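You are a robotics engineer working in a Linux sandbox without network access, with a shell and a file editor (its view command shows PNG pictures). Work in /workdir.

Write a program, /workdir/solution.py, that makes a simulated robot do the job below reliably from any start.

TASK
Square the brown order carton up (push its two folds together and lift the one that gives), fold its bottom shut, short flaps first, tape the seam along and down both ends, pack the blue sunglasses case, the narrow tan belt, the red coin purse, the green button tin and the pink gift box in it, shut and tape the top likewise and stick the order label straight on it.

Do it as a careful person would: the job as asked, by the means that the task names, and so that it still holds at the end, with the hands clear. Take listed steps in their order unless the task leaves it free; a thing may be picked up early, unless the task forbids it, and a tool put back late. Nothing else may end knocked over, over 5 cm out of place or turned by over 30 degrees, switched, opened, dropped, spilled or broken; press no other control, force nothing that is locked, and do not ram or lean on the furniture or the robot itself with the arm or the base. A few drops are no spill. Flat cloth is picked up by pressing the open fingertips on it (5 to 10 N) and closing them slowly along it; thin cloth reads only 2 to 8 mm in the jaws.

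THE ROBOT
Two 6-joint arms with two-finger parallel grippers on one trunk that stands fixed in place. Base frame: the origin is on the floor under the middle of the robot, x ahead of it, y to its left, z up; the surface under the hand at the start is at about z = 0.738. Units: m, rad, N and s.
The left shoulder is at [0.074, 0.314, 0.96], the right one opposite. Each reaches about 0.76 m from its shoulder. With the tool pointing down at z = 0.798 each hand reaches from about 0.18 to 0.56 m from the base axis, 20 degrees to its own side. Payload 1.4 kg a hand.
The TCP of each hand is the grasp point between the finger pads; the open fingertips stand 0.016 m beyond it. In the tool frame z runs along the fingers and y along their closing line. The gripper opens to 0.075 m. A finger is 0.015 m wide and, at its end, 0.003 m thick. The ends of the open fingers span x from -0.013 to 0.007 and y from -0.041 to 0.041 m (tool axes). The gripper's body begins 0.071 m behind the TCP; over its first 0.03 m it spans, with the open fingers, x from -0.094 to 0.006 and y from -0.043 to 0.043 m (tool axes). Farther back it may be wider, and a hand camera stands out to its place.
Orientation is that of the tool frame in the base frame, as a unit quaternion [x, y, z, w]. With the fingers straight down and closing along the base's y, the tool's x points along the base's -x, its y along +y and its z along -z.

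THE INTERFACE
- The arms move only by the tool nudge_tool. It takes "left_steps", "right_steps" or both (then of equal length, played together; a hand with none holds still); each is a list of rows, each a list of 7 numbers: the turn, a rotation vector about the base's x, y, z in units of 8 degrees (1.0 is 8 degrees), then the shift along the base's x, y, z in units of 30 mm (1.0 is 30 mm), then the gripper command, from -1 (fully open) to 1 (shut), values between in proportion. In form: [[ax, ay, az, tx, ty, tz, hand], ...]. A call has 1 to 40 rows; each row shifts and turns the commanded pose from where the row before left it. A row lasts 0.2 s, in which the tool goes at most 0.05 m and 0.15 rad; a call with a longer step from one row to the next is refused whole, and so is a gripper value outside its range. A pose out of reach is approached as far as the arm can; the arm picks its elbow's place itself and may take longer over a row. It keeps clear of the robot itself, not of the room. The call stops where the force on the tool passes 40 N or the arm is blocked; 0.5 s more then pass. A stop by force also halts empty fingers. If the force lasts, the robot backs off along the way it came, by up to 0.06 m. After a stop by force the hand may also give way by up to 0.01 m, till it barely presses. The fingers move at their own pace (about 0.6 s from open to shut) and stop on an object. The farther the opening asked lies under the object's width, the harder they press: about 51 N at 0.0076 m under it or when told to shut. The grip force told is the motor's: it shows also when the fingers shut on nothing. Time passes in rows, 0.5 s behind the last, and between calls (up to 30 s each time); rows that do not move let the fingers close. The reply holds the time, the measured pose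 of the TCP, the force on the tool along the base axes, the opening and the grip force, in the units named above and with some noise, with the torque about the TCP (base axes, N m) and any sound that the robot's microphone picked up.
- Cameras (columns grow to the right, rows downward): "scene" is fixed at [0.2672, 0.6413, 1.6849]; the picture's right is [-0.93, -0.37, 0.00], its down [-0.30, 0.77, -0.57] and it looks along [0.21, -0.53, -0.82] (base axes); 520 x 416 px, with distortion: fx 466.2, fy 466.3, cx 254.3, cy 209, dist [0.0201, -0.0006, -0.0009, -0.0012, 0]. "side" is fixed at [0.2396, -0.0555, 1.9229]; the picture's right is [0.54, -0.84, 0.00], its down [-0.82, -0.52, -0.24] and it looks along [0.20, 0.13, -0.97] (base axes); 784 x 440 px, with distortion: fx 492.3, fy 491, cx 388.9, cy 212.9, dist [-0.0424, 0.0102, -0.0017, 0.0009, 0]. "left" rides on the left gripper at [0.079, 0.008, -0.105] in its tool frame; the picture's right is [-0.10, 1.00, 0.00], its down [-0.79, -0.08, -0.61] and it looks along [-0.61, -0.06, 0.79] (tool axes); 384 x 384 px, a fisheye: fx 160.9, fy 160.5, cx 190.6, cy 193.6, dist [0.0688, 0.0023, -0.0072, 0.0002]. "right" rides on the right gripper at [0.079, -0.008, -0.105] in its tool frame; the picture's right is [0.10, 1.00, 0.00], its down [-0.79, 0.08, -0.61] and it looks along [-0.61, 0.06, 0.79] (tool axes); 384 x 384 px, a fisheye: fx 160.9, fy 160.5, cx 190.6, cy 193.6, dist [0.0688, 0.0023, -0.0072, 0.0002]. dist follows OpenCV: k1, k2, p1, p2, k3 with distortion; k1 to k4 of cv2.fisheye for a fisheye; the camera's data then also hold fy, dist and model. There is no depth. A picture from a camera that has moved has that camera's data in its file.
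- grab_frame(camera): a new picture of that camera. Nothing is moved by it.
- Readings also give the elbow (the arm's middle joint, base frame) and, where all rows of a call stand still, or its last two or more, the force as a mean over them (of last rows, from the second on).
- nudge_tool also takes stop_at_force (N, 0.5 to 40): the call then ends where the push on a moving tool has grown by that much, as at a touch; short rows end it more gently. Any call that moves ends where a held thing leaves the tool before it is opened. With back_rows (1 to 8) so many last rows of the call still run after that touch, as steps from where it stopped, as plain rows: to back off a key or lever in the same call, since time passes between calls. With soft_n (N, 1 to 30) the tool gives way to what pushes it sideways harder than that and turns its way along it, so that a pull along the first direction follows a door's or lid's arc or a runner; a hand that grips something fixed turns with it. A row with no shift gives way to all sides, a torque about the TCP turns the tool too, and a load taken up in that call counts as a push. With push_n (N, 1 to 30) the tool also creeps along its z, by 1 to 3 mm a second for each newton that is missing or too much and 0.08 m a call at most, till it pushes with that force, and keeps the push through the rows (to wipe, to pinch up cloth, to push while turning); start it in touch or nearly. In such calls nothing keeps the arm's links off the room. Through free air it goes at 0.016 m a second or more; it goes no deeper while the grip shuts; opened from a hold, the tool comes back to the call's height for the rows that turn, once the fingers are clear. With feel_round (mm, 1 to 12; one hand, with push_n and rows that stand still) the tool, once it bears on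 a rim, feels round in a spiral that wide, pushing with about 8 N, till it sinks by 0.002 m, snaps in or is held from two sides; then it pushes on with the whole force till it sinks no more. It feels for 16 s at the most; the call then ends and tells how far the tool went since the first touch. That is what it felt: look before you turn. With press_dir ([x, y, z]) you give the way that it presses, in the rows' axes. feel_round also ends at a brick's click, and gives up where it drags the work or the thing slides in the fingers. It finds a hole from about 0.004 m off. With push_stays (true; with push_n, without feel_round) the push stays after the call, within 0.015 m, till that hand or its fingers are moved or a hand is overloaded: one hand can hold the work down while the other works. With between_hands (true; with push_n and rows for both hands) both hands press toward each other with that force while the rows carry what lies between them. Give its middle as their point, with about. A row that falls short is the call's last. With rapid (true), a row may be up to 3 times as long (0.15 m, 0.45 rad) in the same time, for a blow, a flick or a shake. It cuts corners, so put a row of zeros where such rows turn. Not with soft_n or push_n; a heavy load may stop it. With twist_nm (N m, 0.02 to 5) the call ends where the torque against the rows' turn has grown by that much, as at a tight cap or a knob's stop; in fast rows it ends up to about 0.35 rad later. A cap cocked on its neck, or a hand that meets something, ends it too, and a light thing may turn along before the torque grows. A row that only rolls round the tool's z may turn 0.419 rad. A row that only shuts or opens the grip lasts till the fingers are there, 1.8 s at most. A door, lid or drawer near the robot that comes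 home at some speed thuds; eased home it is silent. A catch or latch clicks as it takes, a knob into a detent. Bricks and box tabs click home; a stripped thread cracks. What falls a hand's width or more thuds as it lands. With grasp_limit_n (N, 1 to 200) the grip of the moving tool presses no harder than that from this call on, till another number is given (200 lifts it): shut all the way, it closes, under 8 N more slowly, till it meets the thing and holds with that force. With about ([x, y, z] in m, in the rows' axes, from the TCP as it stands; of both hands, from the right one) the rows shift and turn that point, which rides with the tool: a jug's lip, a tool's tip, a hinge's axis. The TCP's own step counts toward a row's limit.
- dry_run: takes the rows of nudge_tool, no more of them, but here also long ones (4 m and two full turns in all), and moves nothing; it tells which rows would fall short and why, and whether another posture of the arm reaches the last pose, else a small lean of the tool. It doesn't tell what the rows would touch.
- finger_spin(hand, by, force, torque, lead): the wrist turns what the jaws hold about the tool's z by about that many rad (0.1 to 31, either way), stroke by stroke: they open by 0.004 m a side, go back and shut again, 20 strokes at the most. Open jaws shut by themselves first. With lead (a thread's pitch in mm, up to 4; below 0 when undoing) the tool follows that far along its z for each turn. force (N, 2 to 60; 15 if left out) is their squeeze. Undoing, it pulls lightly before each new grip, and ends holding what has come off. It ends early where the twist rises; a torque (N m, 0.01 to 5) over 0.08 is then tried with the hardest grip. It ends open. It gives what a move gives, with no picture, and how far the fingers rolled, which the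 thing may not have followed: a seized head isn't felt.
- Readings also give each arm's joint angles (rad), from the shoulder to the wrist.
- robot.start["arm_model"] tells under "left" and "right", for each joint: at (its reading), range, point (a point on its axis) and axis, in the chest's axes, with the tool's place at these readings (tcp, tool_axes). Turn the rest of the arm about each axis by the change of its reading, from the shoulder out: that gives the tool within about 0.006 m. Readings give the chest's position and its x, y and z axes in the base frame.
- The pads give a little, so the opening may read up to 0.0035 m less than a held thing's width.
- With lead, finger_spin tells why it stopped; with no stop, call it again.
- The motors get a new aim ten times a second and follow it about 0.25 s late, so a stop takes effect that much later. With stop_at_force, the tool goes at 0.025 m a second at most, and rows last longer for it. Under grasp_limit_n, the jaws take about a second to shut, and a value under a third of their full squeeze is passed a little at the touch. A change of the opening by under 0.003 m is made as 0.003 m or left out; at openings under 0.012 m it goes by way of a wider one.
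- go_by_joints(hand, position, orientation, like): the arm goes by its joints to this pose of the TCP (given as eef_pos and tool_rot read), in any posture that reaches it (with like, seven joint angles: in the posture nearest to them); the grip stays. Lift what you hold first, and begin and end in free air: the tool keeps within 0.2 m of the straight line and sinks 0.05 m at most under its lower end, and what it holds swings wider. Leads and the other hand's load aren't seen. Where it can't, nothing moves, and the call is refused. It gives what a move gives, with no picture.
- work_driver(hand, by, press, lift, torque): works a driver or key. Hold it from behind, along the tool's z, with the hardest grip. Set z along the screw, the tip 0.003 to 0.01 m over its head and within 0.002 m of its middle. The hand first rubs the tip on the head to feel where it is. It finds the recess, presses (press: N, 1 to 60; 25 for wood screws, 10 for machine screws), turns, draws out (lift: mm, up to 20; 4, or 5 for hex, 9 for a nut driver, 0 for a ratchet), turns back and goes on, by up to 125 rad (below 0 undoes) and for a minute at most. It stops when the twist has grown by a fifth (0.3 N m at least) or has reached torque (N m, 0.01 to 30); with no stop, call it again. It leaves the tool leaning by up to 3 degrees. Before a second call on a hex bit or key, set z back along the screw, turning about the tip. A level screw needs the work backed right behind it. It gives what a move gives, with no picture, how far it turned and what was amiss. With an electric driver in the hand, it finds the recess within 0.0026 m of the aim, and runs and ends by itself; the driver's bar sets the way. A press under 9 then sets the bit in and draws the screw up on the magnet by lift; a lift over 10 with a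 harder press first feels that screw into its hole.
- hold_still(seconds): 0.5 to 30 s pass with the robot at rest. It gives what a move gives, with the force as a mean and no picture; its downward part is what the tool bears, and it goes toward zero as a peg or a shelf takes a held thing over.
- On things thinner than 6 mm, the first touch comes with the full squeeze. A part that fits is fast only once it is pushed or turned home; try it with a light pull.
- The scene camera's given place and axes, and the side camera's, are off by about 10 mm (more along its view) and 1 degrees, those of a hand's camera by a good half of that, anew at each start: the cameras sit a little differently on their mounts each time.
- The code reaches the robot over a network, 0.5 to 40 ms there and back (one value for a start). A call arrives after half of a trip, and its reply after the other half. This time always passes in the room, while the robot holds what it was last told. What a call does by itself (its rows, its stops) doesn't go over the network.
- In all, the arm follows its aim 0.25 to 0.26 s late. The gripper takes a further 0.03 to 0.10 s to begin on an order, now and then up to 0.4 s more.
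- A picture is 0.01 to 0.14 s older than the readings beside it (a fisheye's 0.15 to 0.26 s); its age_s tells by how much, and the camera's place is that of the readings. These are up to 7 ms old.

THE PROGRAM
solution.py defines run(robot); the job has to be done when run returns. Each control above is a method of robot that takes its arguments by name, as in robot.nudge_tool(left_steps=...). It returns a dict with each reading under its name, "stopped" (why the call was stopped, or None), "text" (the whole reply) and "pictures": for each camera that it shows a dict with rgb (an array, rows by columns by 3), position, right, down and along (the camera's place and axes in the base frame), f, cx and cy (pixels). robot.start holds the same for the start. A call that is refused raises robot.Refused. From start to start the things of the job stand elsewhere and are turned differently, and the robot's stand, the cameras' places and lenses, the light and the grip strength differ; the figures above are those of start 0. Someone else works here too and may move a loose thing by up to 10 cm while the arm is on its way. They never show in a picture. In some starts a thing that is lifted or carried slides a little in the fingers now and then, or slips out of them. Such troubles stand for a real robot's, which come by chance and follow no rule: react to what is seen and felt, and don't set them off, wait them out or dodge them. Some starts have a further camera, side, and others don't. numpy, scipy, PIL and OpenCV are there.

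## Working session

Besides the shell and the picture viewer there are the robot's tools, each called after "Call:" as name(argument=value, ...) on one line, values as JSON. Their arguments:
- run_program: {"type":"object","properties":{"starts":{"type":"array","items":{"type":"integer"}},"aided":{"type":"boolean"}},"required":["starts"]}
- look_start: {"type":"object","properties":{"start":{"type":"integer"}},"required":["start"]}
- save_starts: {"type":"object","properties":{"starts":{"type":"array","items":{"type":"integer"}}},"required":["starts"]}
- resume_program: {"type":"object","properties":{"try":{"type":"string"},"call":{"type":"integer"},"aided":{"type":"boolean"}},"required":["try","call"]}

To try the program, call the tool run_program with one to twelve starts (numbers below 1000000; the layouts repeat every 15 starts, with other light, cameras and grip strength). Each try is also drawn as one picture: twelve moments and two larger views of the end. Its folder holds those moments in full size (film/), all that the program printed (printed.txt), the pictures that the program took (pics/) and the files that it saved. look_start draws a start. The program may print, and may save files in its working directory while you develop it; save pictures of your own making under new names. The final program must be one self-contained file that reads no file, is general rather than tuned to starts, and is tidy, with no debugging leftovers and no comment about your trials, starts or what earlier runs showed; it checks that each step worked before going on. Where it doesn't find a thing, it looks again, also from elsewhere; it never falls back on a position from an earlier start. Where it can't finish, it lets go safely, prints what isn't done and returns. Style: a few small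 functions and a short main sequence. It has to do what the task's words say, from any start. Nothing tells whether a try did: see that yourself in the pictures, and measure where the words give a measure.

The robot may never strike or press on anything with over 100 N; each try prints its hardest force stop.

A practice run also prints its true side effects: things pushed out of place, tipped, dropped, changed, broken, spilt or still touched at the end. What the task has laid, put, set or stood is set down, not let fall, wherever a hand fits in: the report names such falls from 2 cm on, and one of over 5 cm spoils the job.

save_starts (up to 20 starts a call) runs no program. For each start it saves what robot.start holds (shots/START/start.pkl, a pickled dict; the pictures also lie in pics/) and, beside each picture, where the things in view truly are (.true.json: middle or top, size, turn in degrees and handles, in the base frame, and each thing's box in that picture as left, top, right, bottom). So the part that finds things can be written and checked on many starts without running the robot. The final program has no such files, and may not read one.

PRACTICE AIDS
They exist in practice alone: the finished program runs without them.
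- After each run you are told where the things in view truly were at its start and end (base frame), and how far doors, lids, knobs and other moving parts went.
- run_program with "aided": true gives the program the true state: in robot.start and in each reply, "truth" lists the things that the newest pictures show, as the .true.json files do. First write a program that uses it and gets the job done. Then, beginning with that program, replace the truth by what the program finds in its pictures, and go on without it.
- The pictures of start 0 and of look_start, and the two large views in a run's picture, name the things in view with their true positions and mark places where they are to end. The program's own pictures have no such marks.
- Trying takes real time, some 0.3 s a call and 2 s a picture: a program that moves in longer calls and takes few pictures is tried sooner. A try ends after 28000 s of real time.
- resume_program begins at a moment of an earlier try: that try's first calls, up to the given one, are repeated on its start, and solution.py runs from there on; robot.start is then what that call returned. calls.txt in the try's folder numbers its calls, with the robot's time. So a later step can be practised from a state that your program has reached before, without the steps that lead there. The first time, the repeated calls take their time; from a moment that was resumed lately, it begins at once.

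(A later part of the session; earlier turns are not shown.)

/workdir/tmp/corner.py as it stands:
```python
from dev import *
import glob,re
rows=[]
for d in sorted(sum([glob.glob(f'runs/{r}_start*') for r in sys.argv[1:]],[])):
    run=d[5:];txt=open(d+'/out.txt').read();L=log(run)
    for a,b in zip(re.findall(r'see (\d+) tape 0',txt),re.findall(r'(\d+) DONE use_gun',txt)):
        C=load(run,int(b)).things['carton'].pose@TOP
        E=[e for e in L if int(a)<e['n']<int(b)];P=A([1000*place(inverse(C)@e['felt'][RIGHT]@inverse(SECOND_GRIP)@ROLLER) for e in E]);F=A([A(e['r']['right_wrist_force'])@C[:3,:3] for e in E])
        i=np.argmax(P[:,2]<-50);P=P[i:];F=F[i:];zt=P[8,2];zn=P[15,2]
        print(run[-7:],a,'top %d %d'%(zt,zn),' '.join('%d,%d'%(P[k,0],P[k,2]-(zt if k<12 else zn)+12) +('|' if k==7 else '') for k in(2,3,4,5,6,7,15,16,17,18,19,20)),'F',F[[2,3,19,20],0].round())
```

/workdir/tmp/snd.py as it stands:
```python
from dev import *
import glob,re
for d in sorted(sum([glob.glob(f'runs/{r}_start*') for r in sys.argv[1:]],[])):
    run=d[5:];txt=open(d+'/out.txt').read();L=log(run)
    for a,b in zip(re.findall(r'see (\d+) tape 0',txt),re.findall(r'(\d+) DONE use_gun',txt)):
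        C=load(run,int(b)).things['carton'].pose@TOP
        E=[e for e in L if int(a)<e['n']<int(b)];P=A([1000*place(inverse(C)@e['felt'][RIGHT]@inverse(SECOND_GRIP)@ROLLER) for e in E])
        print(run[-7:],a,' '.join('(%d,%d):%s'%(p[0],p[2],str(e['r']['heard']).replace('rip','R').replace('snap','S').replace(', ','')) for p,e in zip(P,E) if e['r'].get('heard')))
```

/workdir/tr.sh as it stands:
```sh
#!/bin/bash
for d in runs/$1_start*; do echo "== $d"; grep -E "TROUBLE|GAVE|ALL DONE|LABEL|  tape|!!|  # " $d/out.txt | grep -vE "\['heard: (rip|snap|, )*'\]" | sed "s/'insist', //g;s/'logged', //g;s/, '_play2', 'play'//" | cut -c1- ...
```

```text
truly, at the start (base frame, m): brown order carton middle [0.425, 0.238, 0.737], turned -64.0 degrees; blue sunglasses case middle [0.5, 0.589, 0.756], turned 24.0 degrees; brown order carton inside top [0.385, 0.218, 0.823], turned -64.0 degrees; narrow tan belt middle [0.423, 0.647, 0.753], turned 21.0 degrees; red coin purse middle [0.568, 0.524, 0.751], turned 26.0 degrees; green button tin middle [0.516, 0.684, 0.75], turned 41.0 degrees; pink gift box middle [0.48, 0.489, 0.754], turned 15.0 degrees; order label middle [0.55, -0.355, 0.81], turned -52.0 degrees; brown order carton back bottom flap middle [0.415, 0.044, 0.746], turned to 0.0 degrees (shut 90.0, open 0.0); brown order carton front bottom flap middle [0.34, 0.197, 0.737], turned to 0.0 degrees (shut 90.0, open 0.0); brown order carton left bottom flap middle [0.329, 0.23, 0.743], turned to 0.0 degrees (shut 90.0, open 0.0); brown order carton back wall middle [0.499, 0.085, 0.746], turned to 178.0 degrees (shut 90.0, open 0.0); brown order carton left wall middle [0.409, 0.269, 0.743], turned to 2.0 degrees (shut 90.0, open 0.0); cream picking tray middle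 [0.501, 0.587, 0.741], turned 21.0 degrees; brown order carton back top flap middle [0.584, 0.126, 0.746], turned to 0.0 degrees (shut 90.0, open 0.0); brown order carton front top flap middle [0.509, 0.279, 0.737], turned to 0.0 degrees (shut 90.0, open 0.0)
truly, at the end (base frame, m): brown order carton middle [0.516, 0.04, 0.787], turned -86.0 degrees; blue sunglasses case middle [0.477, 0.004, 0.759], turned -85.0 degrees; narrow tan belt middle [0.403, -0.028, 0.756], turned -42.0 degrees; red coin purse middle [0.475, 0.002, 0.788], turned -85.0 degrees; green button tin middle [0.394, -0.036, 0.781], turned -93.0 degrees; pink gift box middle [0.394, 0.028, 0.753], turned -72.0 degrees; order label middle [0.389, 0.024, 0.84], turned 4.0 degrees; brown order carton left top flap middle [0.425, 0.109, 0.832], turned to 93.1 degrees (shut 90.0, open 0.0); brown order carton left wall middle [0.42, 0.151, 0.787], turned to 87.7 degrees (shut 90.0, open 0.0); cream picking tray middle [0.497, 0.59, 0.741], turned 23.0 degrees; label feeder middle [0.57, -0.339, 0.772], turned -52.0 degrees
truly, parts that move: brown order carton back bottom flap turns from 90 (shut) to 0 (open) degrees: 0 at the start, 0 to 90.4 on the way, 90 at the end; brown order carton front bottom flap turns from 90 (shut) to 0 (open) degrees: 0 at the start, 0 to 90.4 on the way, 90 at the end; brown order carton left bottom flap turns from 90 (shut) to 0 (open) degrees: 0 at the start, 0 to 153.9 on the way, 89.7 at the end; brown order carton back wall turns from 90 (shut) to 0 (open) degrees: 178 at the start, 45 to 178 on the way, 92.3 at the end; brown order carton left wall turns from 90 (shut) to 0 (open) degrees: 2 at the start, 2 to 135 on the way, 87.7 at the end; brown order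 carton back top flap turns from 90 (shut) to 0 (open) degrees: 0 at the start, -0.2 to 90.3 on the way, 90.2 at the end; brown order carton front top flap turns from 90 (shut) to 0 (open) degrees: 0 at the start, -1.2 to 89.9 on the way, 89.9 at the end; brown order carton left top flap turns from 90 (shut) to 0 (open) degrees: 0 at the start, 0 to 153.5 on the way, 93.1 at the end

start 97: the program ran to its end; ended at 1344 s after 729 calls; force stops 0; side effects: none; picture: runs/100_start97/film.png
truly, at the start (base frame, m): brown order carton middle [0.501, 0.057, 0.751], turned -109.0 degrees; blue sunglasses case middle [0.617, 0.435, 0.77], turned -176.0 degrees; brown order carton inside top [0.459, 0.072, 0.838], turned -109.0 degrees; narrow tan belt middle [0.669, 0.354, 0.767], turned -179.0 degrees; red coin purse middle [0.575, 0.52, 0.765], turned -174.0 degrees; green button tin middle [0.569, 0.352, 0.765], turned -159.0 degrees; pink gift box middle [0.67, 0.522, 0.768], turned 175.0 degrees; order label middle [0.553, -0.482, 0.824], turned -120.0 degrees; red tape gun middle [0.48, -0.32, 0.778], turned -6.0 degrees; label feeder middle [0.576, -0.495, 0.787], turned -120.0 degrees; brown order carton right wall middle [0.434, -0.137, 0.754], turned to 2.0 degrees (shut 90.0, open 0.0); brown order carton right bottom flap middle [0.349, -0.107, 0.754], turned to -0.0 degrees (shut 90.0, open 0.0); brown order carton back wall middle [0.445, -0.103, 0.761], turned to 178.0 degrees (shut 90.0, open 0.0); brown order carton back bottom flap middle [0.357, -0.073, 0.761], turned to 0.0 degrees (shut 90.0, open 0.0); brown order carton back top flap middle [0.534, -0.134, 0.761], turned to 0.0 degrees (shut 90.0, open 0.0)
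truly, at the end (base frame, m): brown order carton middle [0.535, 0.007, 0.802], turned -95.0 degrees; blue sunglasses case middle [0.491, -0.014, 0.773], turned 89.0 degrees; brown order carton inside top [0.448, 0.014, 0.757], turned -95.0 degrees; narrow tan belt middle [0.407, -0.039, 0.77], turned 101.0 degrees; red coin purse middle [0.494, -0.027, 0.802], turned 87.0 degrees; green button tin middle [0.398, -0.049, 0.796], turned 130.0 degrees; pink gift box middle [0.415, 0.013, 0.768], turned 89.0 degrees; order label middle [0.401, 0.011, 0.854], turned -3.0 degrees; red tape gun middle [0.478, -0.32, 0.778], turned -5.0 degrees; brown order carton left wall middle [0.459, 0.133, 0.802], turned to 87.8 degrees (shut 90.0, open 0.0); label feeder middle [0.576, -0.495, 0.787], turned -120.0 degrees; brown order carton left top flap middle [0.457, 0.09, 0.847], turned to 91.7 degrees (shut 90.0, open 0.0)
truly, parts that move: brown order carton right wall turns from 90 (shut) to 0 (open) degrees: 2 at the start, 2 to 93.6 on the way, 87.8 at the end; brown order carton right bottom flap turns from 90 (shut) to 0 (open) degrees: -0 at the start, -0 to 153.4 on the way, 89.7 at the end; brown order carton back wall turns from 90 (shut) to 0 (open) degrees: 178 at the start, 45 to 178 on the way, 92.2 at the end; brown order carton back bottom flap turns from 90 (shut) to 0 (open) degrees: 0 at the start, 0 to 90.4 on the way, 90 at the end; brown order carton back top flap turns from 90 (shut) to 0 (open) degrees: 0 at the start, -0.5 to 90.4 on the way, 90.2 at the end; brown order carton right top flap turns from 90 (shut) to 0 (open) degrees: -0 at the start, -2 to 112.6 on the way, 90 at the end; brown order carton left bottom flap turns from 90 (shut) to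 0 (open) degrees: 0 at the start, 0 to 152.1 on the way, 89.7 at the end; brown order carton front bottom flap turns from 90 (shut) to 0 (open) degrees: 0 at the start, 0 to 90.3 on the way, 90 at the end

start 98: the program ran to its end; ended at 1369 s after 741 calls; force stops 0; side effects: none; picture: runs/100_start98/film.png
truly, at the start (base frame, m): brown order carton middle [0.43, 0.15, 0.743], turned -84.0 degrees; blue sunglasses case middle [0.594, 0.458, 0.762], turned -1.0 degrees; brown order carton inside top [0.385, 0.145, 0.829], turned -84.0 degrees; narrow tan belt middle [0.549, 0.543, 0.759], turned -4.0 degrees; red coin purse middle [0.629, 0.37, 0.757], turned 1.0 degrees; green button tin middle [0.649, 0.537, 0.756], turned 16.0 degrees; pink gift box middle [0.534, 0.376, 0.76], turned -10.0 degrees; order label middle [0.481, -0.439, 0.816], turned -114.0 degrees; brown order carton back bottom flap middle [0.353, -0.028, 0.752], turned to 0.0 degrees (shut 90.0, open 0.0); brown order carton right bottom flap middle [0.36, -0.063, 0.746], turned to -0.0 degrees (shut 90.0, open 0.0); brown order carton front bottom flap middle [0.336, 0.141, 0.743], turned to 0.0 degrees (shut 90.0, open 0.0); brown order carton back wall middle [0.446, -0.019, 0.752], turned to 178.0 degrees (shut 90.0, open 0.0); brown order carton right wall middle [0.449, -0.055, 0.746], turned to 2.0 degrees (shut 90.0, open 0.0); brown order carton left bottom flap middle [0.337, 0.176, 0.749], turned to 0.0 degrees (shut 90.0, open 0.0); brown order carton left wall middle [0.426, 0.185, 0.749], turned to 2.0 degrees (shut 90.0, open 0.0); brown order carton back top flap middle [0.539, -0.01, 0.752], turned to 0.0 degrees (shut 90.0, open 0.0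)
truly, at the end (base frame, m): brown order carton middle [0.538, 0.023, 0.793], turned -89.0 degrees; blue sunglasses case middle [0.496, -0.009, 0.765], turned -94.0 degrees; brown order carton inside top [0.451, 0.022, 0.749], turned -89.0 degrees; narrow tan belt middle [0.416, -0.041, 0.762], turned -174.0 degrees; red coin purse middle [0.491, -0.018, 0.794], turned -90.0 degrees; green button tin middle [0.403, -0.045, 0.787], turned -20.0 degrees; pink gift box middle [0.415, 0.018, 0.759], turned -79.0 degrees; order label middle [0.408, 0.018, 0.846], turned 1.0 degrees; label feeder middle [0.505, -0.45, 0.778], turned -114.0 degrees; cream picking tray middle [0.591, 0.453, 0.747], turned -2.0 degrees; brown order carton left wall middle [0.449, 0.141, 0.793], turned to 87.8 degrees (shut 90.0, open 0.0); red tape gun middle [0.542, -0.276, 0.77], turned 5.0 degrees
truly, parts that move: brown order carton back bottom flap turns from 90 (shut) to 0 (open) degrees: 0 at the start, 0 to 90.4 on the way, 90 at the end; brown order carton right bottom flap turns from 90 (shut) to 0 (open) degrees: -0 at the start, -0 to 153.7 on the way, 89.7 at the end; brown order carton front bottom flap turns from 90 (shut) to 0 (open) degrees: 0 at the start, 0 to 90.4 on the way, 90 at the end; brown order carton back wall turns from 90 (shut) to 0 (open) degrees: 178 at the start, 45 to 178 on the way, 92.2 at the end; brown order carton right wall turns from 90 (shut) to 0 (open) degrees: 2 at the start, 2 to 135 on the way, 87.8 at the end; brown order carton left bottom flap turns from 90 (shut) to 0 (open) degrees: 0 at the start, 0 to 154 on the way, 89.7 at the end; brown order carton left wall turns from 90 (shut) to 0 (open) degrees: 2 at the start, 2 to 135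 on the way, 87.8 at the end; brown order carton back top flap turns from 90 (shut) to 0 (open) degrees: 0 at the start, -0.2 to 90.4 on the way, 90.2 at the end

start 99: the program ran to its end; ended at 1500 s after 828 calls; force stops 1, the hardest at 61 N; side effects: none; picture: runs/100_start99/film.png
truly, at the start (base frame, m): brown order carton middle [0.376, 0.087, 0.748], turned -58.0 degrees; blue sunglasses case middle [0.573, 0.443, 0.767], turned -95.0 degrees; brown order carton inside top [0.339, 0.063, 0.835], turned -58.0 degrees; narrow tan belt middle [0.661, 0.481, 0.764], turned -98.0 degrees; red coin purse middle [0.483, 0.416, 0.762], turned -93.0 degrees; green button tin middle [0.647, 0.382, 0.762], turned -78.0 degrees; pink gift box middle [0.496, 0.51, 0.766], turned -104.0 degrees; order label middle [0.312, -0.537, 0.822], turned -81.0 degrees; brown order carton front bottom flap middle [0.297, 0.036, 0.748], turned to 0.0 degrees (shut 90.0, open 0.0); brown order carton left bottom flap middle [0.282, 0.068, 0.755], turned to 0.0 degrees (shut 90.0, open 0.0); brown order carton back bottom flap middle [0.388, -0.107, 0.758], turned to 0.0 degrees (shut 90.0, open 0.0); brown order carton left wall middle [0.358, 0.116, 0.755], turned to 2.0 degrees (shut 90.0, open 0.0); brown order carton back wall middle [0.467, -0.057, 0.758], turned to 178.0 degrees (shut 90.0, open 0.0); brown order carton left top flap middle [0.434, 0.164, 0.755], turned to 0.0 degrees (shut 90.0, open 0.0); brown order carton front top flap middle [0.456, 0.137, 0.748], turned to 0.0 degrees (shut 90.0, open 0.0); brown order carton back top flap middle [0.546, -0.007, 0.758], turned to 0.0 degrees (shut 90.0, open 0.0)
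truly, at the end (base frame, m): brown order carton middle [0.549, 0.012, 0.799], turned -92.0 degrees; blue sunglasses case middle [0.502, -0.016, 0.771], turned -91.0 degrees; narrow tan belt middle [0.426, -0.043, 0.768], turned 164.0 degrees; red coin purse middle [0.505, -0.032, 0.8], turned 89.0 degrees; green button tin middle [0.418, -0.048, 0.793], turned -103.0 degrees; pink gift box middle [0.425, 0.01, 0.765], turned 86.0 degrees; order label middle [0.422, 0.013, 0.851], turned -4.0 degrees; label feeder middle [0.338, -0.533, 0.784], turned -81.0 degrees; red tape gun middle [0.389, -0.37, 0.775], turned -5.0 degrees; cream picking tray middle [0.57, 0.446, 0.752], turned -99.0 degrees; brown order carton left wall middle [0.466, 0.134, 0.799], turned to 87.9 degrees (shut 90.0, open 0.0)
truly, parts that move: brown order carton front bottom flap turns from 90 (shut) to 0 (open) degrees: 0 at the start, 0 to 90.3 on the way, 90 at the end; brown order carton left bottom flap turns from 90 (shut) to 0 (open) degrees: 0 at the start, 0 to 150 on the way, 89.7 at the end; brown order carton back bottom flap turns from 90 (shut) to 0 (open) degrees: 0 at the start, 0 to 90.3 on the way, 90 at the end; brown order carton left wall turns from 90 (shut) to 0 (open) degrees: 2 at the start, 2 to 135 on the way, 87.9 at the end; brown order carton back wall turns from 90 (shut) to 0 (open) degrees: 178 at the start, 45 to 178 on the way, 92.1 at the end; brown order carton left top flap turns from 90 (shut) to 0 (open) degrees: 0 at the start, 0 to 148.8 on the way, 90.4 at the end; brown order carton front top flap turns from 90 (shut) to 0 (open) degrees: 0 at the start, -1.2 to 90.3 on the way, 90.2 at the end; brown order carton back top flap turns from 90 (shut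) to 0 (open) degrees: 0 at the start, -0.1 to 90.3 on the way, 90.2 at the end

start 103: the program ran to its end; ended at 1411 s after 762 calls; force stops 0; side effects: none; picture: runs/100_start103/film.png
truly, at the start (base frame, m): blue sunglasses case middle [0.588, 0.422, 0.757], turned 101.0 degrees; brown order carton inside top [0.482, 0.123, 0.824], turned -92.0 degrees; narrow tan belt middle [0.514, 0.36, 0.754], turned 98.0 degrees; red coin purse middle [0.667, 0.474, 0.752], turned 103.0 degrees; green button tin middle [0.499, 0.459, 0.751], turned 118.0 degrees; pink gift box middle [0.681, 0.38, 0.755], turned 92.0 degrees; order label middle [0.55, -0.449, 0.811], turned -92.0 degrees; brown order carton back bottom flap middle [0.428, -0.045, 0.747], turned to 0.0 degrees (shut 90.0, open 0.0); brown order carton right bottom flap middle [0.431, -0.081, 0.741], turned to -0.0 degrees (shut 90.0, open 0.0); brown order carton front bottom flap middle [0.433, 0.124, 0.738], turned to 0.0 degrees (shut 90.0, open 0.0); brown order carton left bottom flap middle [0.438, 0.159, 0.744], turned to 0.0 degrees (shut 90.0, open 0.0); brown order carton back wall middle [0.522, -0.048, 0.747], turned to 178.0 degrees (shut 90.0, open 0.0); brown order carton right wall middle [0.521, -0.083, 0.741], turned to 2.0 degrees (shut 90.0, open 0.0); brown order carton left wall middle [0.527, 0.157, 0.744], turned to 2.0 degrees (shut 90.0, open 0.0); brown order carton back top flap middle [0.616, -0.05, 0.747], turned to 0.0 degrees (shut 90.0, open 0.0); brown order carton front top flap middle [0.62, 0.119, 0.738], turned to 0.0 degrees (shut 90.0, open 0.0)
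truly, at the end (base frame, m): brown order carton middle [0.525, 0.026, 0.788], turned -91.0 degrees; blue sunglasses case middle [0.489, 0.001, 0.76], turned 93.0 degrees; brown order carton inside top [0.438, 0.028, 0.744], turned -91.0 degrees; narrow tan belt middle [0.409, -0.036, 0.757], turned 54.0 degrees; red coin purse middle [0.473, -0.008, 0.789], turned 88.0 degrees; green button tin middle [0.39, -0.038, 0.782], turned 110.0 degrees; pink gift box middle [0.403, 0.027, 0.754], turned -77.0 degrees; order label middle [0.391, 0.026, 0.841], turned 0.0 degrees; brown order carton left wall middle [0.441, 0.147, 0.788], turned to 87.7 degrees (shut 90.0, open 0.0); brown order carton left top flap middle [0.442, 0.104, 0.833], turned to 92.8 degrees (shut 90.0, open 0.0); label feeder middle [0.576, -0.45, 0.773], turned -92.0 degrees; cream picking tray middle [0.589, 0.419, 0.742], turned 98.0 degrees; red tape gun middle [0.534, -0.288, 0.765], turned 0.0 degrees; brown order carton right wall middle [0.435, -0.097, 0.788], turned to 87.7 degrees (shut 90.0, open 0.0); brown order carton back top flap middle [0.395, 0.023, 0.839], turned to 90.2 degrees (shut 90.0, open 0.0)
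truly, parts that move: brown order carton back bottom flap turns from 90 (shut) to 0 (open) degrees: 0 at the start, 0 to 90.3 on the way, 90 at the end; brown order carton right bottom flap turns from 90 (shut) to 0 (open) degrees: -0 at the start, -0 to 152.3 on the way, 89.7 at the end; brown order carton front bottom flap turns from 90 (shut) to 0 (open) degrees: 0 at the start, 0 to 90.4 on the way, 90 at the end; brown order carton left bottom flap turns from 90 (shut) to 0 (open) degrees: 0 at the start, 0 to 153 on the way, 89.7 at the end; brown order carton back wall turns from 90 (shut) to 0 (open) degrees: 178 at the start, 45 to 178 on the way, 92.3 at the end; brown order carton right wall turns from 90 (shut) to 0 (open) degrees: 2 at the start, 2 to 135 on the way, 87.7 at the end; brown order carton left wall turns from 90 (shut) to 0 (open) degrees: 2 at the start, 2 to 135 on the way, 87.7 at the end; brown order carton back top flap turns from 90 (shut) to 0 (open) degrees: 0 at the start, -0.4 to 90.5 on the way, 90.2 at the end

start 104: the program ran to its end; ended at 1337 s after 733 calls; force stops 1, the hardest at 44 N; side effects: none; picture: runs/100_start104/film.png
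truly, at the start (base frame, m): blue sunglasses case middle [0.502, 0.279, 0.764], turned 86.0 degrees; brown order carton inside top [0.423, 0.012, 0.831], turned -114.0 degrees; narrow tan belt middle [0.414, 0.24, 0.761], turned 83.0 degrees; red coin purse middle [0.592, 0.307, 0.759], turned 88.0 degrees; green button tin middle [0.427, 0.339, 0.758], turned 103.0 degrees; pink gift box middle [0.58, 0.213, 0.762], turned 77.0 degrees; order label middle [0.471, -0.57, 0.818], turned -86.0 degrees; brown order carton back bottom flap middle [0.31, -0.124, 0.754], turned to 0.0 degrees (shut 90.0, open 0.0); brown order carton right bottom flap middle [0.299, -0.158, 0.748], turned to -0.0 degrees (shut 90.0, open 0.0); brown order carton back wall middle [0.396, -0.162, 0.754], turned to 178.0 degrees (shut 90.0, open 0.0); brown order carton front bottom flap middle [0.378, 0.032, 0.745], turned to 0.0 degrees (shut 90.0, open 0.0); brown order carton left bottom flap middle [0.396, 0.062, 0.751], turned to 0.0 degrees (shut 90.0, open 0.0); brown order carton back top flap middle [0.482, -0.199, 0.754], turned to 0.0 degrees (shut 90.0, open 0.0); brown order carton left wall middle [0.478, 0.026, 0.751], turned to 2.0 degrees (shut 90.0, open 0.0); brown order carton front top flap middle [0.55, -0.044, 0.745], turned to 0.0 degrees (shut 90.0, open 0.0); brown order carton left top flap middle [0.561, -0.01, 0.751], turned to 0.0 degrees (shut 90.0, open 0.0)
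truly, at the end (base frame, m): brown order carton middle [0.54, 0.002, 0.795], turned -93.0 degrees; blue sunglasses case middle [0.497, -0.027, 0.767], turned 85.0 degrees; brown order carton inside top [0.453, 0.006, 0.751], turned -93.0 degrees; narrow tan belt middle [0.42, -0.057, 0.764], turned 101.0 degrees; red coin purse middle [0.489, -0.028, 0.796], turned 90.0 degrees; green button tin middle [0.418, -0.051, 0.789], turned 58.0 degrees; pink gift box middle [0.418, 0.004, 0.761], turned 97.0 degrees; order label middle [0.411, 0.007, 0.848], turned -3.0 degrees; red tape gun middle [0.458, -0.399, 0.772], turned -7.0 degrees; label feeder middle [0.496, -0.568, 0.78], turned -86.0 degrees; cream picking tray middle [0.504, 0.279, 0.749], turned 83.0 degrees
truly, parts that move: brown order carton back bottom flap turns from 90 (shut) to 0 (open) degrees: 0 at the start, 0 to 90.3 on the way, 90 at the end; brown order carton right bottom flap turns from 90 (shut) to 0 (open) degrees: -0 at the start, -0 to 150.8 on the way, 89.7 at the end; brown order carton back wall turns from 90 (shut) to 0 (open) degrees: 178 at the start, 45 to 178 on the way, 92.3 at the end; brown order carton front bottom flap turns from 90 (shut) to 0 (open) degrees: 0 at the start, 0 to 90.4 on the way, 90 at the end; brown order carton left bottom flap turns from 90 (shut) to 0 (open) degrees: 0 at the start, 0 to 152.5 on the way, 89.7 at the end; brown order carton back top flap turns from 90 (shut) to 0 (open) degrees: 0 at the start, -0.3 to 90.3 on the way, 90.2 at the end; brown order carton left wall turns from 90 (shut) to 0 (open) degrees: 2 at the start, 2 to 135 on the way, 87.7 at the end; brown order carton front top flap turns from 90 (shut) to 0 (open) degrees: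 0 at the start, -1.2 to 90.3 on the way, 90.2 at the end
```

```bash
cd /workdir; ./tr.sh 100; ./py tmp/corner.py 100 2>&1 | cut -c1-200; ./py tmp/snd.py 100 | cut -c1-230
```

```text
== runs/100_start103
LABEL [ 1. 47.  1.] yaw 0 tilt 0 [0.84, 0.841]
ALL DONE
== runs/100_start104
!! reach 465 left 5 6 -0.02 [0.01  1.201 0.389 1.525 1.798 1.625]
!! reach 466 left 0 27 -0.01 [0.02  1.197 0.408 1.475 1.789 1.514]
  # 466 ['left hand out of reach, approached as far as the arm can: row 1 (row 1: joint 4 at its end (1 is at the shoulder); short by 0.009 m and 0.122 rad)']
  # 472 ["left hand out of reach, approached as far as the arm can: row 16 (row 16: the arm can't take that pose from this posture; short by 0.01 m and 0.017 rad)", 'stop
TROUBLE 472 a move was stopped: stopped in row 17 (left hand): the force on the tool passed its limit at 44 N (the readings are from after the stop); the commanded pose i
LABEL [ 3. 42.  1.] yaw -1 tilt 0 [0.847, 0.848]
ALL DONE
== runs/100_start18
TROUBLE 50 the tray is not to be seen ['map_table', 'add', 'find']
GAVE UP the tray is not to be seen
== runs/100_start90
LABEL [-1. 43.  1.] yaw -3 tilt 0 [0.842, 0.843]
ALL DONE
== runs/100_start91
LABEL [-4. 43. -0.] yaw -2 tilt 0 [0.848, 0.849]
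ALL DONE
== runs/100_start92
LABEL [ 2. 42. -0.] yaw -1 tilt 0 [0.841, 0.842]
ALL DONE
== runs/100_start94
LABEL [-0. 46. -0.] yaw -3 tilt 0 [0.852, 0.853]
ALL DONE
== runs/100_start95
  [0.00]  [0.96]TROUBLE 439 the button tin is no longer where it was ['pack', 'take', 'recheck']
LABEL [ 2. 44. -0.] yaw 0 tilt 0 [0.839, 0.84]
ALL DONE
== runs/100_start96
TROUBLE 529 the tray is not in the fingers ['return_tray', 'drag_tray', 'take']
  # 546 ['stopped in row 6 (left hand): the held thing left the tool; the commanded pose is now the measured one']
TROUBLE 546 a move was stopped: stopped in row 6 (left hand): the held thing left the tool; the commanded pose is now the measured one ['return_tray', 'drag_tray', 'move'
TROUBLE 795 the tape has gaps ['tape_shut']
LABEL [-2. 41.  1.] yaw -1 tilt 0 [0.839, 0.84]
ALL DONE
== runs/100_start97
!! reach 427 left 5 6 0.01 [-0.386  1.154  0.471  1.36   1.518 -0.423]
LABEL [-4. 47. -0.] yaw 1 tilt 0 [0.854, 0.855]
ALL DONE
== runs/100_start98
!! reach 727 right 23 24 -0.1 [ 0.104  0.985  0.995  1.636  0.652 -0.342]
LABEL [ 0. 43.  1.] yaw -0 tilt 0 [0.845, 0.846]
!! reach 741 right 0 12 -0.06 [ 0.022  0.878  1.066  1.598  0.676 -0.376]
ALL DONE
== runs/100_start99
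  # 644 ['stopped in row 6 (right hand): the held thing left the tool; the commanded pose is now the measured one']
TROUBLE 644 a move was stopped: stopped in row 6 (right hand): the held thing left the tool; the commanded pose is now the measured one ['use_gun', 'sight_gun', 'reach', 
  # 662 ['stopped in row 6 (right hand): the force on the tool passed its limit at 61 N (the readings are from after the stop); the commanded pose is now the measured one
TROUBLE 662 a move was stopped: stopped in row 6 (right hand): the force on the tool passed its limit at 61 N (the readings are from after the stop); the commanded pose i
LABEL [-0. 40. -0.] yaw -3 tilt 0 [0.851, 0.852]
ALL DONE
tart103 224 top 13 12 -126,-71 -125,-14 -134,-3 -123,23 -100,19 -98,11| 99,12 119,15 140,8 138,-16 126,-15 127,-75 F [-7. -9.  9.  9.]
tart103 647 top 13 11 -127,-70 -127,-14 -136,-1 -122,24 -101,21 -94,11| 101,12 121,15 140,9 141,-15 125,-15 127,-76 F [-10.  -9.  10.   9.]
tart104 226 top 12 9 -123,-74 -122,-12 -133,-6 -122,21 -100,17 -98,11| 98,12 118,15 142,7 140,-19 125,-19 126,-80 F [-7. -6. 10. 10.]
tart104 618 top 12 8 -121,-77 -120,-18 -132,-6 -119,19 -99,17 -97,11| 97,12 120,15 143,8 144,-22 130,-22 131,-81 F [-6. -9.  9.  9.]
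start90 226 top 16 16 -126,-77 -124,-19 -136,-9 -125,16 -101,15 -100,10| 100,12 120,15 143,4 138,-19 122,-14 122,-72 F [-10.  -9.   9.   9.]
start90 627 top 17 17 -127,-77 -125,-24 -137,-10 -126,16 -100,15 -99,10| 99,12 122,14 143,6 138,-18 124,-17 126,-78 F [-9. -9. 10.  9.]
start91 215 top 13 15 -127,-74 -125,-15 -136,-4 -123,20 -100,18 -98,11| 100,12 122,14 141,7 138,-16 124,-15 125,-77 F [-10.  -9.   8.   9.]
start91 627 top 12 14 -125,-74 -126,-18 -135,-6 -124,21 -100,19 -96,11| 99,12 122,15 140,7 139,-17 124,-16 127,-79 F [ -8. -10.   9.   9.]
start92 213 top 13 12 -124,-76 -124,-17 -135,-6 -123,17 -100,16 -100,11| 101,12 119,15 145,3 141,-20 125,-18 127,-79 F [-10.  -8.  10.   8.]
start92 580 top 14 13 -122,-78 -122,-19 -134,-10 -123,16 -102,15 -101,10| 99,12 120,15 142,5 139,-20 126,-21 128,-80 F [ -9. -10.   9.  10.]
start94 224 top 15 13 -128,-75 -126,-16 -137,-7 -123,17 -99,16 -99,11| 101,12 122,14 141,6 141,-18 122,-14 123,-75 F [-12.  -7.   8.   7.]
start94 647 top 13 11 -126,-73 -126,-17 -136,-6 -122,22 -102,20 -97,12| 99,12 122,13 140,7 136,-18 121,-16 122,-77 F [-8. -9. 10.  9.]
start95 224 top 13 13 -125,-71 -125,-10 -137,-3 -123,24 -101,20 -96,11| 99,12 122,15 141,8 140,-16 124,-16 123,-75 F [-12.  -7.   9.   8.]
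start95 612 top 16 16 -123,-77 -123,-18 -134,-10 -124,18 -101,15 -99,11| 99,12 119,15 141,8 141,-17 127,-18 128,-77 F [-12.  -8.   8.  10.]
start96 238 top 17 18 -127,-78 -126,-22 -134,-10 -125,17 -101,16 -100,11| 100,12 126,12 143,5 142,-19 119,-15 121,-76 F [-9. -7. 10.  7.]
start96 717 top 24 23 -127,-84 -127,-27 -135,-17 -131,12 -129,15 -105,16| 68,12 101,12 124,15 142,7 139,-15 129,-15 F [ -9. -10.   1.  10.]
start96 857 top 15 16 -135,-76 -134,-18 -142,-8 -126,18 -101,17 -100,11| 99,12 125,7 141,4 141,-18 118,-13 120,-75 F [ -8. -14.   8.   7.]
start96 1001 top 14 15 -132,-74 -131,-19 -139,-7 -126,18 -99,16 -99,11| 100,12 126,9 141,6 141,-19 120,-14 123,-76 F [-9. -9. 10.  8.]
start97 213 top 14 14 -123,-75 -122,-14 -134,-6 -121,18 -101,16 -100,11| 100,12 126,13 142,5 141,-18 125,-15 125,-77 F [-8. -4.  9.  8.]
start97 614 top 15 13 -121,-72 -121,-16 -133,-6 -120,21 -101,18 -97,11| 98,12 121,14 139,10 141,-16 127,-14 129,-77 F [-9. -9. 10.  7.]
start98 214 top 13 13 -124,-74 -123,-15 -134,-4 -124,22 -99,18 -97,10| 99,12 120,15 144,6 139,-17 125,-15 127,-77 F [-8. -8.  8.  9.]
start98 626 top 12 12 -124,-72 -125,-14 -135,-2 -124,23 -100,20 -95,11| 97,12 120,15 141,6 139,-18 124,-16 127,-80 F [-9. -8. 10.  8.]
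start99 235 top 10 9 -126,-70 -125,-11 -135,0 -123,24 -101,23 -94,11| 98,12 123,14 141,8 138,-16 123,-14 121,-73 F [-8. -6. 10. 10.]
start99 697 top 10 9 -122,-71 -122,-17 -131,-4 -124,23 -100,20 -97,11| 97,12 120,15 142,7 138,-19 126,-19 128,-77 F [-10. -10.  11.  10.]
tart103 224 (-125,-12):R (-98,13):R (-62,13):R (2,13):RR (55,11):RR (99,12):R (119,15):R (126,-14):R (127,-74):SR (193,47):S
tart103 647 (-127,-69):R (-127,-12):RSR (-94,12):R (-57,13):R (3,11):R (61,10):RR (101,11):R (121,14):R (125,-15):R (127,-76):RSR (195,43):S
tart104 226 (-122,-12):R (-98,12):R (-62,12):R (6,11):RR (61,9):RR (98,9):R (118,12):R (125,-22):R (126,-83):SR (193,36):S
tart104 618 (-121,-76):R (-120,-18):RSR (-132,-6):R (-97,11):R (-60,12):R (6,10):RR (60,8):RR (97,8):R (120,12):R (130,-25):RS (131,-84):RSRR (197,34):S
start90 226 (-124,-15):R (-136,-5):R (-100,14):R (-61,16):R (4,16):RRR (62,16):R (100,16):R (120,19):R (122,-10):R (122,-68):SR (194,46):S
start90 627 (-127,-72):R (-125,-19):RSR (-137,-5):R (-99,16):R (-62,17):R (6,17):RRR (63,16):R (99,17):R (122,20):R (124,-12):R (126,-72):SRSRSRR (194,46):S
start91 215 (-125,-13):R (-98,12):R (-62,13):R (4,13):RRR (60,14):R (100,15):R (122,17):R (124,-12):R (125,-74):SR (192,47):S
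start91 627 (-125,-73):R (-126,-17):RSR (-135,-6):R (-96,12):R (-59,12):R (5,13):RRR (61,13):R (99,14):R (122,17):R (124,-13):R (127,-76):RSRR (193,45):S
start92 213 (-124,-15):R (-135,-4):R (-100,12):R (-63,13):RR (5,12):RRRR (61,11):R (101,12):R (119,15):R (125,-18):R (127,-79):R (194,40):S
start92 580 (-122,-75):R (-122,-16):RSR (-134,-7):R (-102,18):R (-63,14):R (5,14):RR (63,13):RR (99,13):R (120,16):R (126,-19):R (128,-78):SRSRR (194,40):S
start94 224 (-126,-12):R (-99,15):R (-62,15):R (6,14):RRR (62,13):RR (63,13):R (101,13):R (122,15):R (122,-13):R (123,-73):SR (194,45):S
start94 647 (-138,-72):R (-126,-16):RSR (-136,-5):R (-97,13):R (-58,13):R (3,11):RR (59,11):R (99,11):R (122,13):R (121,-17):R (122,-77):SRSR (132,-82):R (191,42):S
start95 224 (-125,-9):R (-96,12):R (-58,13):R (5,13):RR (60,12):R (99,13):R (122,16):R (124,-15):R (123,-74):SR (194,44):S
start95 612 (-123,-72):R (-123,-14):RSR (-134,-5):R (-99,15):R (-63,16):R (7,16):RRR (63,15):R (99,16):R (127,-14):R (128,-73):SRSRSRR (195,44):S
start96 238 (-126,-17):R (-100,17):R (-60,17):R (6,17):RR (61,17):R (100,18):R (126,18):R (119,-9):R (121,-70):R (196,45):S
start96 717 (-139,-72):R (-127,-14):RSR (-103,24):R (-60,24):R (8,23):RRR (67,23):R (101,23):R (124,26):R (129,-4):R (132,-65):SRSRSR (195,52):S
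start96 857 (-135,-72):R (-134,-14):RSR (-142,-4):R (-100,15):R (-59,15):R (6,15):RR (61,15):RR (99,16):R (118,-8):R (120,-70):RSR (192,47):S
start96 1001 (-132,-72):R (-131,-17):RSR (-139,-4):R (-99,14):R (-59,14):R (5,14):RR (59,15):RR (100,15):R (120,-10):R (123,-72):RSR (193,45):S
start97 213 (-122,-11):R (-100,14):R (-64,14):R (9,13):RRR (64,13):R (100,14):R (126,15):R (125,-13):R (125,-75):SR (195,44):S
start97 614 (-121,-69):R (-121,-13):RSR (-133,-3):R (-97,14):R (-62,15):R (7,13):RRR (59,12):R (98,13):R (121,16):R (127,-13):R (129,-76):RSR (196,43):S
start98 214 (-123,-13):R (-97,12):R (-58,13):R (5,13):RR (60,12):RR (99,13):R (120,16):R (125,-14):R (127,-76):SR (194,45):S
start98 626 (-124,-71):R (-125,-14):RSR (-95,11):R (-58,12):R (4,12):RRR (58,11):RR (97,12):R (120,15):R (124,-16):R (127,-79):RSR (193,42):S
start99 235 (-125,-13):R (-94,9):R (-58,10):R (4,9):RR (56,9):R (98,9):R (123,12):R (123,-17):R (121,-75):SR (193,39):S
start99 697 (-122,-73):R (-122,-19):RSR (-131,-6):R (-97,9):R (-60,10):R (6,9):RR (56,8):RR (97,9):R (126,-21):R (128,-80):SRSRSRR (191,37):S
```

```bash
cd /workdir; grep -v "heard: [rs]" runs/100_start96/out.txt | sed -n '/STEP 12/,$p' | cut -c1-210 | head -150
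```

```text
STEP 12 packing the coin purse
  see 499 coin purse 0.96  [0.492 0.485] 30  moved 4 err [-4  0  0] [0.  0.  1.3]
  [0.99]  [0.99]  see 502 coin purse 0.97  [0.492 0.486] 30  moved 0 err [-4  1  0] [0.  0.  0.6]
  see 511 carton 0.81  [0.421 0.032] 92  moved 2 err [-6  0  0] [-0.  -0.  -2.1]
514 DONE pack L[ 3 -2  1] R[0 0 0] | fbf=90 lw=87 [0.502, 0.028, 0.787] -88.0 90 
    case[-29 -42  16] t0 belt[-53  32  13] t0  box[ 2 36 11] t0  tin[-59  43  39] t0 urse[-31 -41  46] t0
CK 514 t=936
STEP 13 putting the tray back
  see 523 tray 0.83  [0.42  0.545] 23  moved 5 err [-4  2  0] [ 0.   0.  -0.7]
  [0.66]  [0.65]  see 526 tray 0.75  [0.421 0.543] 24  moved 2 err [-4  0  0] [0.  0.  0.3]
TROUBLE 529 the tray is not in the fingers ['return_tray', 'drag_tray', 'take']
529   state L[ 0 -1  1] R[0 0 0] | lbf=90 lw=87 [0.502, 0.028, 0.787] -88.0 90 
Trying again: the tray is not in the fingers.
  see 540 tray 0.77  [0.419 0.55 ] 24  moved 7 err [-5  7  0] [ 0.   0.  -0.5]
  [0.69]  [0.69]  see 543 tray 0.71  [0.419 0.548] 24  moved 2 err [-5  4  0] [ 0.   0.  -0.1]
  # 546 ['stopped in row 6 (left hand): the held thing left the tool; the commanded pose is now the measured one']
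TROUBLE 546 a move was stopped: stopped in row 6 (left hand): the held thing left the tool; the commanded pose is now the measured one ['return_tray', 'drag_tray', 'move', '_play2', '_play2', 'play']
546   state L[-1 -2  1] R[0 0 0] | lbf=90 lw=87 [0.502, 0.028, 0.787] -88.0 90 
Trying again: a move was stopped: stopped in row 6 (left hand): the held thing left the tool; the commanded pose is now the measured one.
  see 557 tray 0.79  [0.423 0.558] 24  moved 11 err [-3  1  0] [0.  0.  0.2]
  [0.70]  [0.70]  see 560 tray 0.75  [0.423 0.557] 24  moved 2 err [-3 -1  0] [ 0.  0. -0.]
  see 574 tray 0.74  [0.482 0.609] 25  moved 5 err [-5  6  0] [ 0.   0.  -0.5]
574 DONE return_tray L[0 1 2] R[0 0 0] | bbf=90 rbf=90 [0.502, 0.028, 0.787] -88.0 90 
CK 574 t=1029
STEP 14 folding the short top flaps
  see 580 carton 0.80  [0.424 0.029] 92 skew -3 moved 4 err [-2 -3  0] [-0.  -0.  -2.1]
  see 593 carton 0.81  [0.425 0.025] 91 skew -3 moved 4 err [-2 -4  0] [-0.  -0.  -2.8]
593 DONE fold_short_flaps L[ 1  0 -1] R[0 1 0] | lbf=89 ltf=93 lw=87 rbf=89 rtf=61 [0.503, 0.024, 0.787] -89.0 90 
CK 593 t=1073
STEP 15 folding the long top flaps
  see 599 carton 0.85  [0.423 0.025] 92 skew -4 moved 2 err [-4 -4  0] [-0.  -0.  -2.4]
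  see 610 carton 0.76  [0.436 0.052] 155 skew -1 moved 7 err [-5  4  0] [-0.  -0.  -1.2]
  see 621 carton 0.76  [0.44  0.058] 156 skew -3 moved 7 err [-5  2  0] [-0. -0.  0.]
  see 656 carton 0.70  [0.436 0.057] 153 skew -2 moved 4 err [-5 -2  0] [-0. -0. -1.]
656 DONE fold_long_flaps L[ 0  1 -1] R[ 0  0 -2] | bbf=90 btf=53 ftf=49 lbf=89 ltf=93 lw=87 rtf=88 [0.469, 0.126, 0.787] -29.0 90 
CK 656 t=1196
STEP 16 taping the top
  see 662 carton 0.69  [0.436 0.056] 154 skew -1 moved 1 err [-5 -3  0] [-0.  -0.  -0.2]
  see 673 carton 0.74  [0.438 0.066] 157 skew -5 moved 15 err [-5  6  0] [-0.  -0.  -0.5]
  see 684 carton 0.70  [0.435 0.054] 156 skew -1 moved 6 err [-5  1  0] [-0.  -0.  -0.1]
  see 690 tape gun 0.90  [ 0.512 -0.176] 9  moved 3 err [-7  2  0] [0.  0.  0.5]
  [0.76]  [0.77]  see 693 tape gun 0.85  [ 0.512 -0.176] 9  moved 0 err [-6  2  0] [0.  0.  0.4]
  see 706 tape gun 0.77  [ 0.452 -0.236] 71  moved 5 err [-1 -1  0] [0.  0.  1.2]
  [0.78]  [0.78]  see 709 tape gun 0.75  [ 0.453 -0.235] 71  moved 2 err [0 0 0] [0.  0.  0.5]
  [0.75]  see 717 tape 0.75  [ 0.582 -0.014] 157  moved 3 
  [0.76]  [0.76]  see 717 carton 0.71  [0.436 0.054] 155 skew -0 moved 1 err [-4  0  0] [-0.  -0.  -1.1]
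750 DONE use_gun L[ 0  0 -1] R[ 0  0 -2] | btf=90 fbf=90 ftf=89 lbf=89 ltf=93 lw=87 rtf=90 [0.466, 0.122, 0.787] -27.0 90 
CK 750 t=1381
  see 756 tape gun 0.81  [ 0.457 -0.213] 71  moved 22 err [-4  1  0] [0.  0.  1.3]
  [0.79]  [0.79]  see 759 tape gun 0.80  [ 0.457 -0.213] 72  moved 0 err [-4  1  0] [0.  0.  1.9]
  see 772 tape gun 0.88  [ 0.513 -0.177] 8  moved 5 err [-3  1  0] [0.  0.  0.2]
772 DONE return_gun L[ 0  0 -1] R[0 0 0] | btf=90 fbf=90 ftf=89 ltf=93 lw=87 rtf=90 [0.466, 0.122, 0.787] -27.0 90 
CK 772 t=1411
  see 778 carton 0.77  [0.436 0.05 ] 155 skew -2 moved 4 err [-4 -4  0] [-0.  -0.  -1.1]
  see 789 carton 0.75  [0.441 0.048] 95 skew -4 moved 5 err [-6  2  0] [-0.  -0.  -1.8]
789 DONE bring_carton L[1 0 0] R[0 0 0] | btf=90 ftf=89 lbf=89 ltf=93 lw=87 rbf=89 rtf=89 [0.522, 0.043, 0.787] -87.0 90 
CK 789 t=1446
792 DONE look_at L[-1  0  1] R[ 0 -1 -1] | btf=90 fbf=90 ftf=89 lbf=89 ltf=93 lw=87 rtf=89 [0.522, 0.043, 0.787] -87.0 90 
CK 792 t=1450
795 DONE look_at L[-1  0  1] R[-2  0  0] | btf=90 lbf=89 ltf=93 lw=87 rbf=89 rtf=89 [0.522, 0.043, 0.787] -87.0 90 
CK 795 t=1452
TROUBLE 795 the tape has gaps ['tape_shut']
795   state L[-1  0  1] R[-2  0  0] | btf=90 lbf=89 ltf=93 lw=87 rbf=89 rtf=89 [0.522, 0.043, 0.787] -87.0 90 
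Trying again: the tape has gaps.
  see 802 carton 0.76  [0.441 0.049] 96 skew -3 moved 2 err [-6  4  0] [-0.  -0.  -0.4]
  see 813 carton 0.85  [0.44  0.063] 155 skew -2 moved 10 err [-4  3  0] [-0.  -0.  -0.3]
  see 824 carton 0.85  [0.435 0.057] 159 skew -1 moved 6 err [-6 -1  0] [-0.  -0.   1.2]
  see 830 tape gun 0.87  [ 0.508 -0.181] 8  moved 7 err [-8 -3  0] [0.  0.  0.2]
  [0.73]  [0.77]  see 833 tape gun 0.80  [ 0.508 -0.179] 7  moved 2 err [-8 -1  0] [ 0.   0.  -1.2]
  see 846 tape gun 0.79  [ 0.458 -0.229] 70  moved 6 err [-1 -1  0] [0.  0.  1.3]
  [0.79]  [0.78]  see 849 tape gun 0.78  [ 0.459 -0.229] 70  moved 1 err [ 1 -1  0] [0.  0.  0.6]
  [0.82]  see 857 tape 0.82  [ 0.585 -0.006] 160  moved 4 
  [0.93]  [0.92]  see 857 carton 0.87  [0.435 0.058] 158 skew -1 moved 1 err [-6  0  0] [-0.  -0.   0.7]
889 DONE use_gun L[ 0  0 -1] R[ 0  0 -1] | btf=90 fbf=90 ftf=89 lbf=89 ltf=93 lw=87 [0.469, 0.123, 0.787] -25.0 90 
CK 889 t=1636
  see 895 tape gun 0.80  [ 0.459 -0.225] 71  moved 4 err [-4  1  0] [0.  0.  1.5]
  [0.80]  [0.80]  see 898 tape gun 0.74  [ 0.462 -0.225] 70  moved 3 err [0 1 0] [0.  0.  0.8]
  see 911 tape gun 0.79  [ 0.448 -0.234] 74  moved 4 err [-4  1  0] [0.  0.  1.3]
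  [0.79]  [0.79]  see 914 tape gun 0.78  [ 0.448 -0.234] 75  moved 0 err [-4  1  0] [0.  0.  1.9]
  see 927 tape gun 0.90  [ 0.514 -0.177] 8  moved 4 err [-2  0  0] [0.  0.  0.3]
927 DONE return_gun L[ 0  0 -2] R[-1 -2  0] | bbf=90 btf=90 fbf=90 ftf=89 lbf=89 ltf=93 lw=87 [0.469, 0.123, 0.787] -25.0 90 
CK 927 t=1688
  see 933 carton 0.79  [0.442 0.051] 158 skew -2 moved 10 err [-3 -3  0] [-0. -0.  0.]
  see 944 carton 0.75  [0.443 0.044] 92 skew -4 moved 0 err [-4  2  0] [-0.  -0.  -1.9]
944 DONE bring_carton L[0 0 1] R[-1  0  0] | btf=90 ftf=89 lbf=89 ltf=93 lw=87 rtf=89 [0.523, 0.036, 0.787] -89.0 90 
CK 944 t=1722
947 DONE look_at L[0 0 0] R[-2  0  0] | btf=90 ftf=89 lbf=89 ltf=93 lw=87 rtf=89 [0.523, 0.036, 0.787] -89.0 90 
CK 947 t=1725
950 DONE look_at L[ 0 -1  0] R[-1  1  1] | btf=90 lbf=89 ltf=93 lw=87 rtf=89 [0.523, 0.036, 0.787] -89.0 90 
CK 950 t=1728
TROUBLE 950 the tape has gaps ['tape_shut']
950   state L[ 0 -1  0] R[-1  1  1] | btf=90 lbf=89 ltf=93 lw=87 rtf=89 [0.523, 0.036, 0.787] -89.0 90 
Trying again: the tape has gaps.
  see 957 carton 0.80  [0.442 0.045] 93 skew -3 moved 2 err [-6  3  0] [-0.  -0.  -1.2]
  see 968 carton 0.82  [0.44 0.06] 156 skew -3 moved 7 err [-4  2  0] [-0.  -0.   0.6]
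  see 974 tape gun 0.85  [ 0.507 -0.182] 8  moved 9 err [-9 -5  0] [0.  0.  0.3]
  [0.74]  [0.77]  see 977 tape gun 0.79  [ 0.507 -0.18 ] 7  moved 2 err [-10  -3   0] [ 0.   0.  -1.2]
  see 990 tape gun 0.77  [ 0.458 -0.226] 71  moved 8 err [0 0 0] [0.  0.  1.3]
  [0.77]  [0.77]  see 993 tape gun 0.76  [ 0.459 -0.225] 71  moved 1 err [1 1 0] [0.  0.  1.1]
  [0.75]  see 1001 tape 0.75  [ 0.585 -0.014] 157  moved 8 
  [0.90]  [0.90]  see 1001 carton 0.82  [0.44  0.059] 156 skew -2 moved 1 err [-4  1  0] [-0.  -0.   0.9]
1033 DONE use_gun L[ 0  0 -1] R[ 0  0 -1] | btf=90 fbf=90 ftf=89 lbf=89 ltf=93 lw=87 [0.473, 0.124, 0.787] -28.0 90 
CK 1033 t=1889
  see 1039 tape gun 0.81  [ 0.457 -0.223] 72  moved 3 err [-3  1  0] [0.  0.  1.9]
  [0.79]  [0.79]  see 1042 tape gun 0.74  [ 0.459 -0.223] 71  moved 3 err [-1  0  0] [0.  0.  0.9]
  see 1055 tape gun 0.78  [ 0.448 -0.234] 74  moved 5 err [-3  0  0] [0.  0.  1.2]
  [0.80]  [0.79]  see 1058 tape gun 0.78  [ 0.449 -0.234] 75  moved 1 err [-2  1  0] [0.  0.  2.1]
  see 1071 tape gun 0.87  [ 0.511 -0.181] 8  moved 10 err [-7 -3  0] [0.  0.  0.3]
1071 DONE return_gun L[0 0 0] R[1 0 0] | btf=90 fbf=90 ftf=89 lbf=89 ltf=93 lw=87 rtf=90 [0.473, 0.124, 0.787] -28.0 90 
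CK 1071 t=1940
  see 1077 carton 0.78  [0.442 0.056] 154 skew -3 moved 4 err [-4 -1  0] [-0.  -0.  -1.9]
  see 1088 carton 0.76  [0.436 0.043] 95 skew -4 moved 4 err [-5  2  0] [-0.  -0.  -2.3]
1088 DONE bring_carton L[0 0 0] R[ 0  0 -1] | btf=90 ftf=89 lbf=89 ltf=93 lw=87 rtf=89 [0.516, 0.04, 0.787] -86.0 90 
CK 1088 t=1974
1091 DONE look_at L[-2  0  0] R[0 0 0] | btf=90 fbf=90 ftf=89 lbf=89 ltf=93 lw=87 rtf=89 [0.516, 0.04, 0.787] -86.0 90 
CK 1091 t=1978
1094 DONE look_at L[-2 -1  1] R[-2  0  0] | btf=90 ftf=89 lbf=89 ltf=93 lw=87 rtf=89 [0.516, 0.04, 0.787] -86.0 90 
CK 1094 t=1981
1094 DONE tape_shut L[-2 -1  1] R[-2  0  0] | btf=90 ftf=89 lbf=89 ltf=93 lw=87 rtf=89 [0.516, 0.04, 0.787] -86.0 90 
CK 1094 t=1981
STEP 17 taking the label
  see 1100 label feeder 0.85  [ 0.57  -0.339] 42  moved 5 err [-6  0  0] [0.  0.  1.5]
  [0.69]  [0.69]  see 1103 label feeder 0.78  [ 0.569 -0.339] 41  moved 1 err [-6  1  0] [0.  0.  0.6]
1106 DONE peel_label L[-2 -2  0] R[ 0  0 -1] | bbf=90 btf=90 fbf=90 ftf=89 lbf=89 ltf=93 lw=87 [0.516, 0.04, 0.787] -86.0 90 
CK 1106 t=2002
STEP 18 sticking it on
  see 1113 label 0.78  [0.388 0.08 ] 96  moved 6 err [-5 16 38] [0.  0.  1.3]
  see 1113 carton 0.73  [0.437 0.042] 97 skew -1 moved 1 err [-4  1  0] [-0.  -0.  -0.1]
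  see 1130 label 0.74  [0.398 0.035] 96  moved 3 err [-2  2  0] [0.  0.  0.1]
  see 1130 carton 0.90  [0.437 0.04 ] 97 skew -2 moved 2 err [-3  0  0] [-0.  -0.  -0.9]
1130 DONE stick_label L[-2 -1  1] R[1 0 0] | btf=90 ftf=89 lbf=89 ltf=93 lw=87 rbf=89 rtf=89 [0.516, 0.04, 0.787] -86.0 90 
LABEL [-2. 41.  1.] yaw -1 tilt 0 [0.839, 0.84]
CK 1130 t=2071
ALL DONE
```

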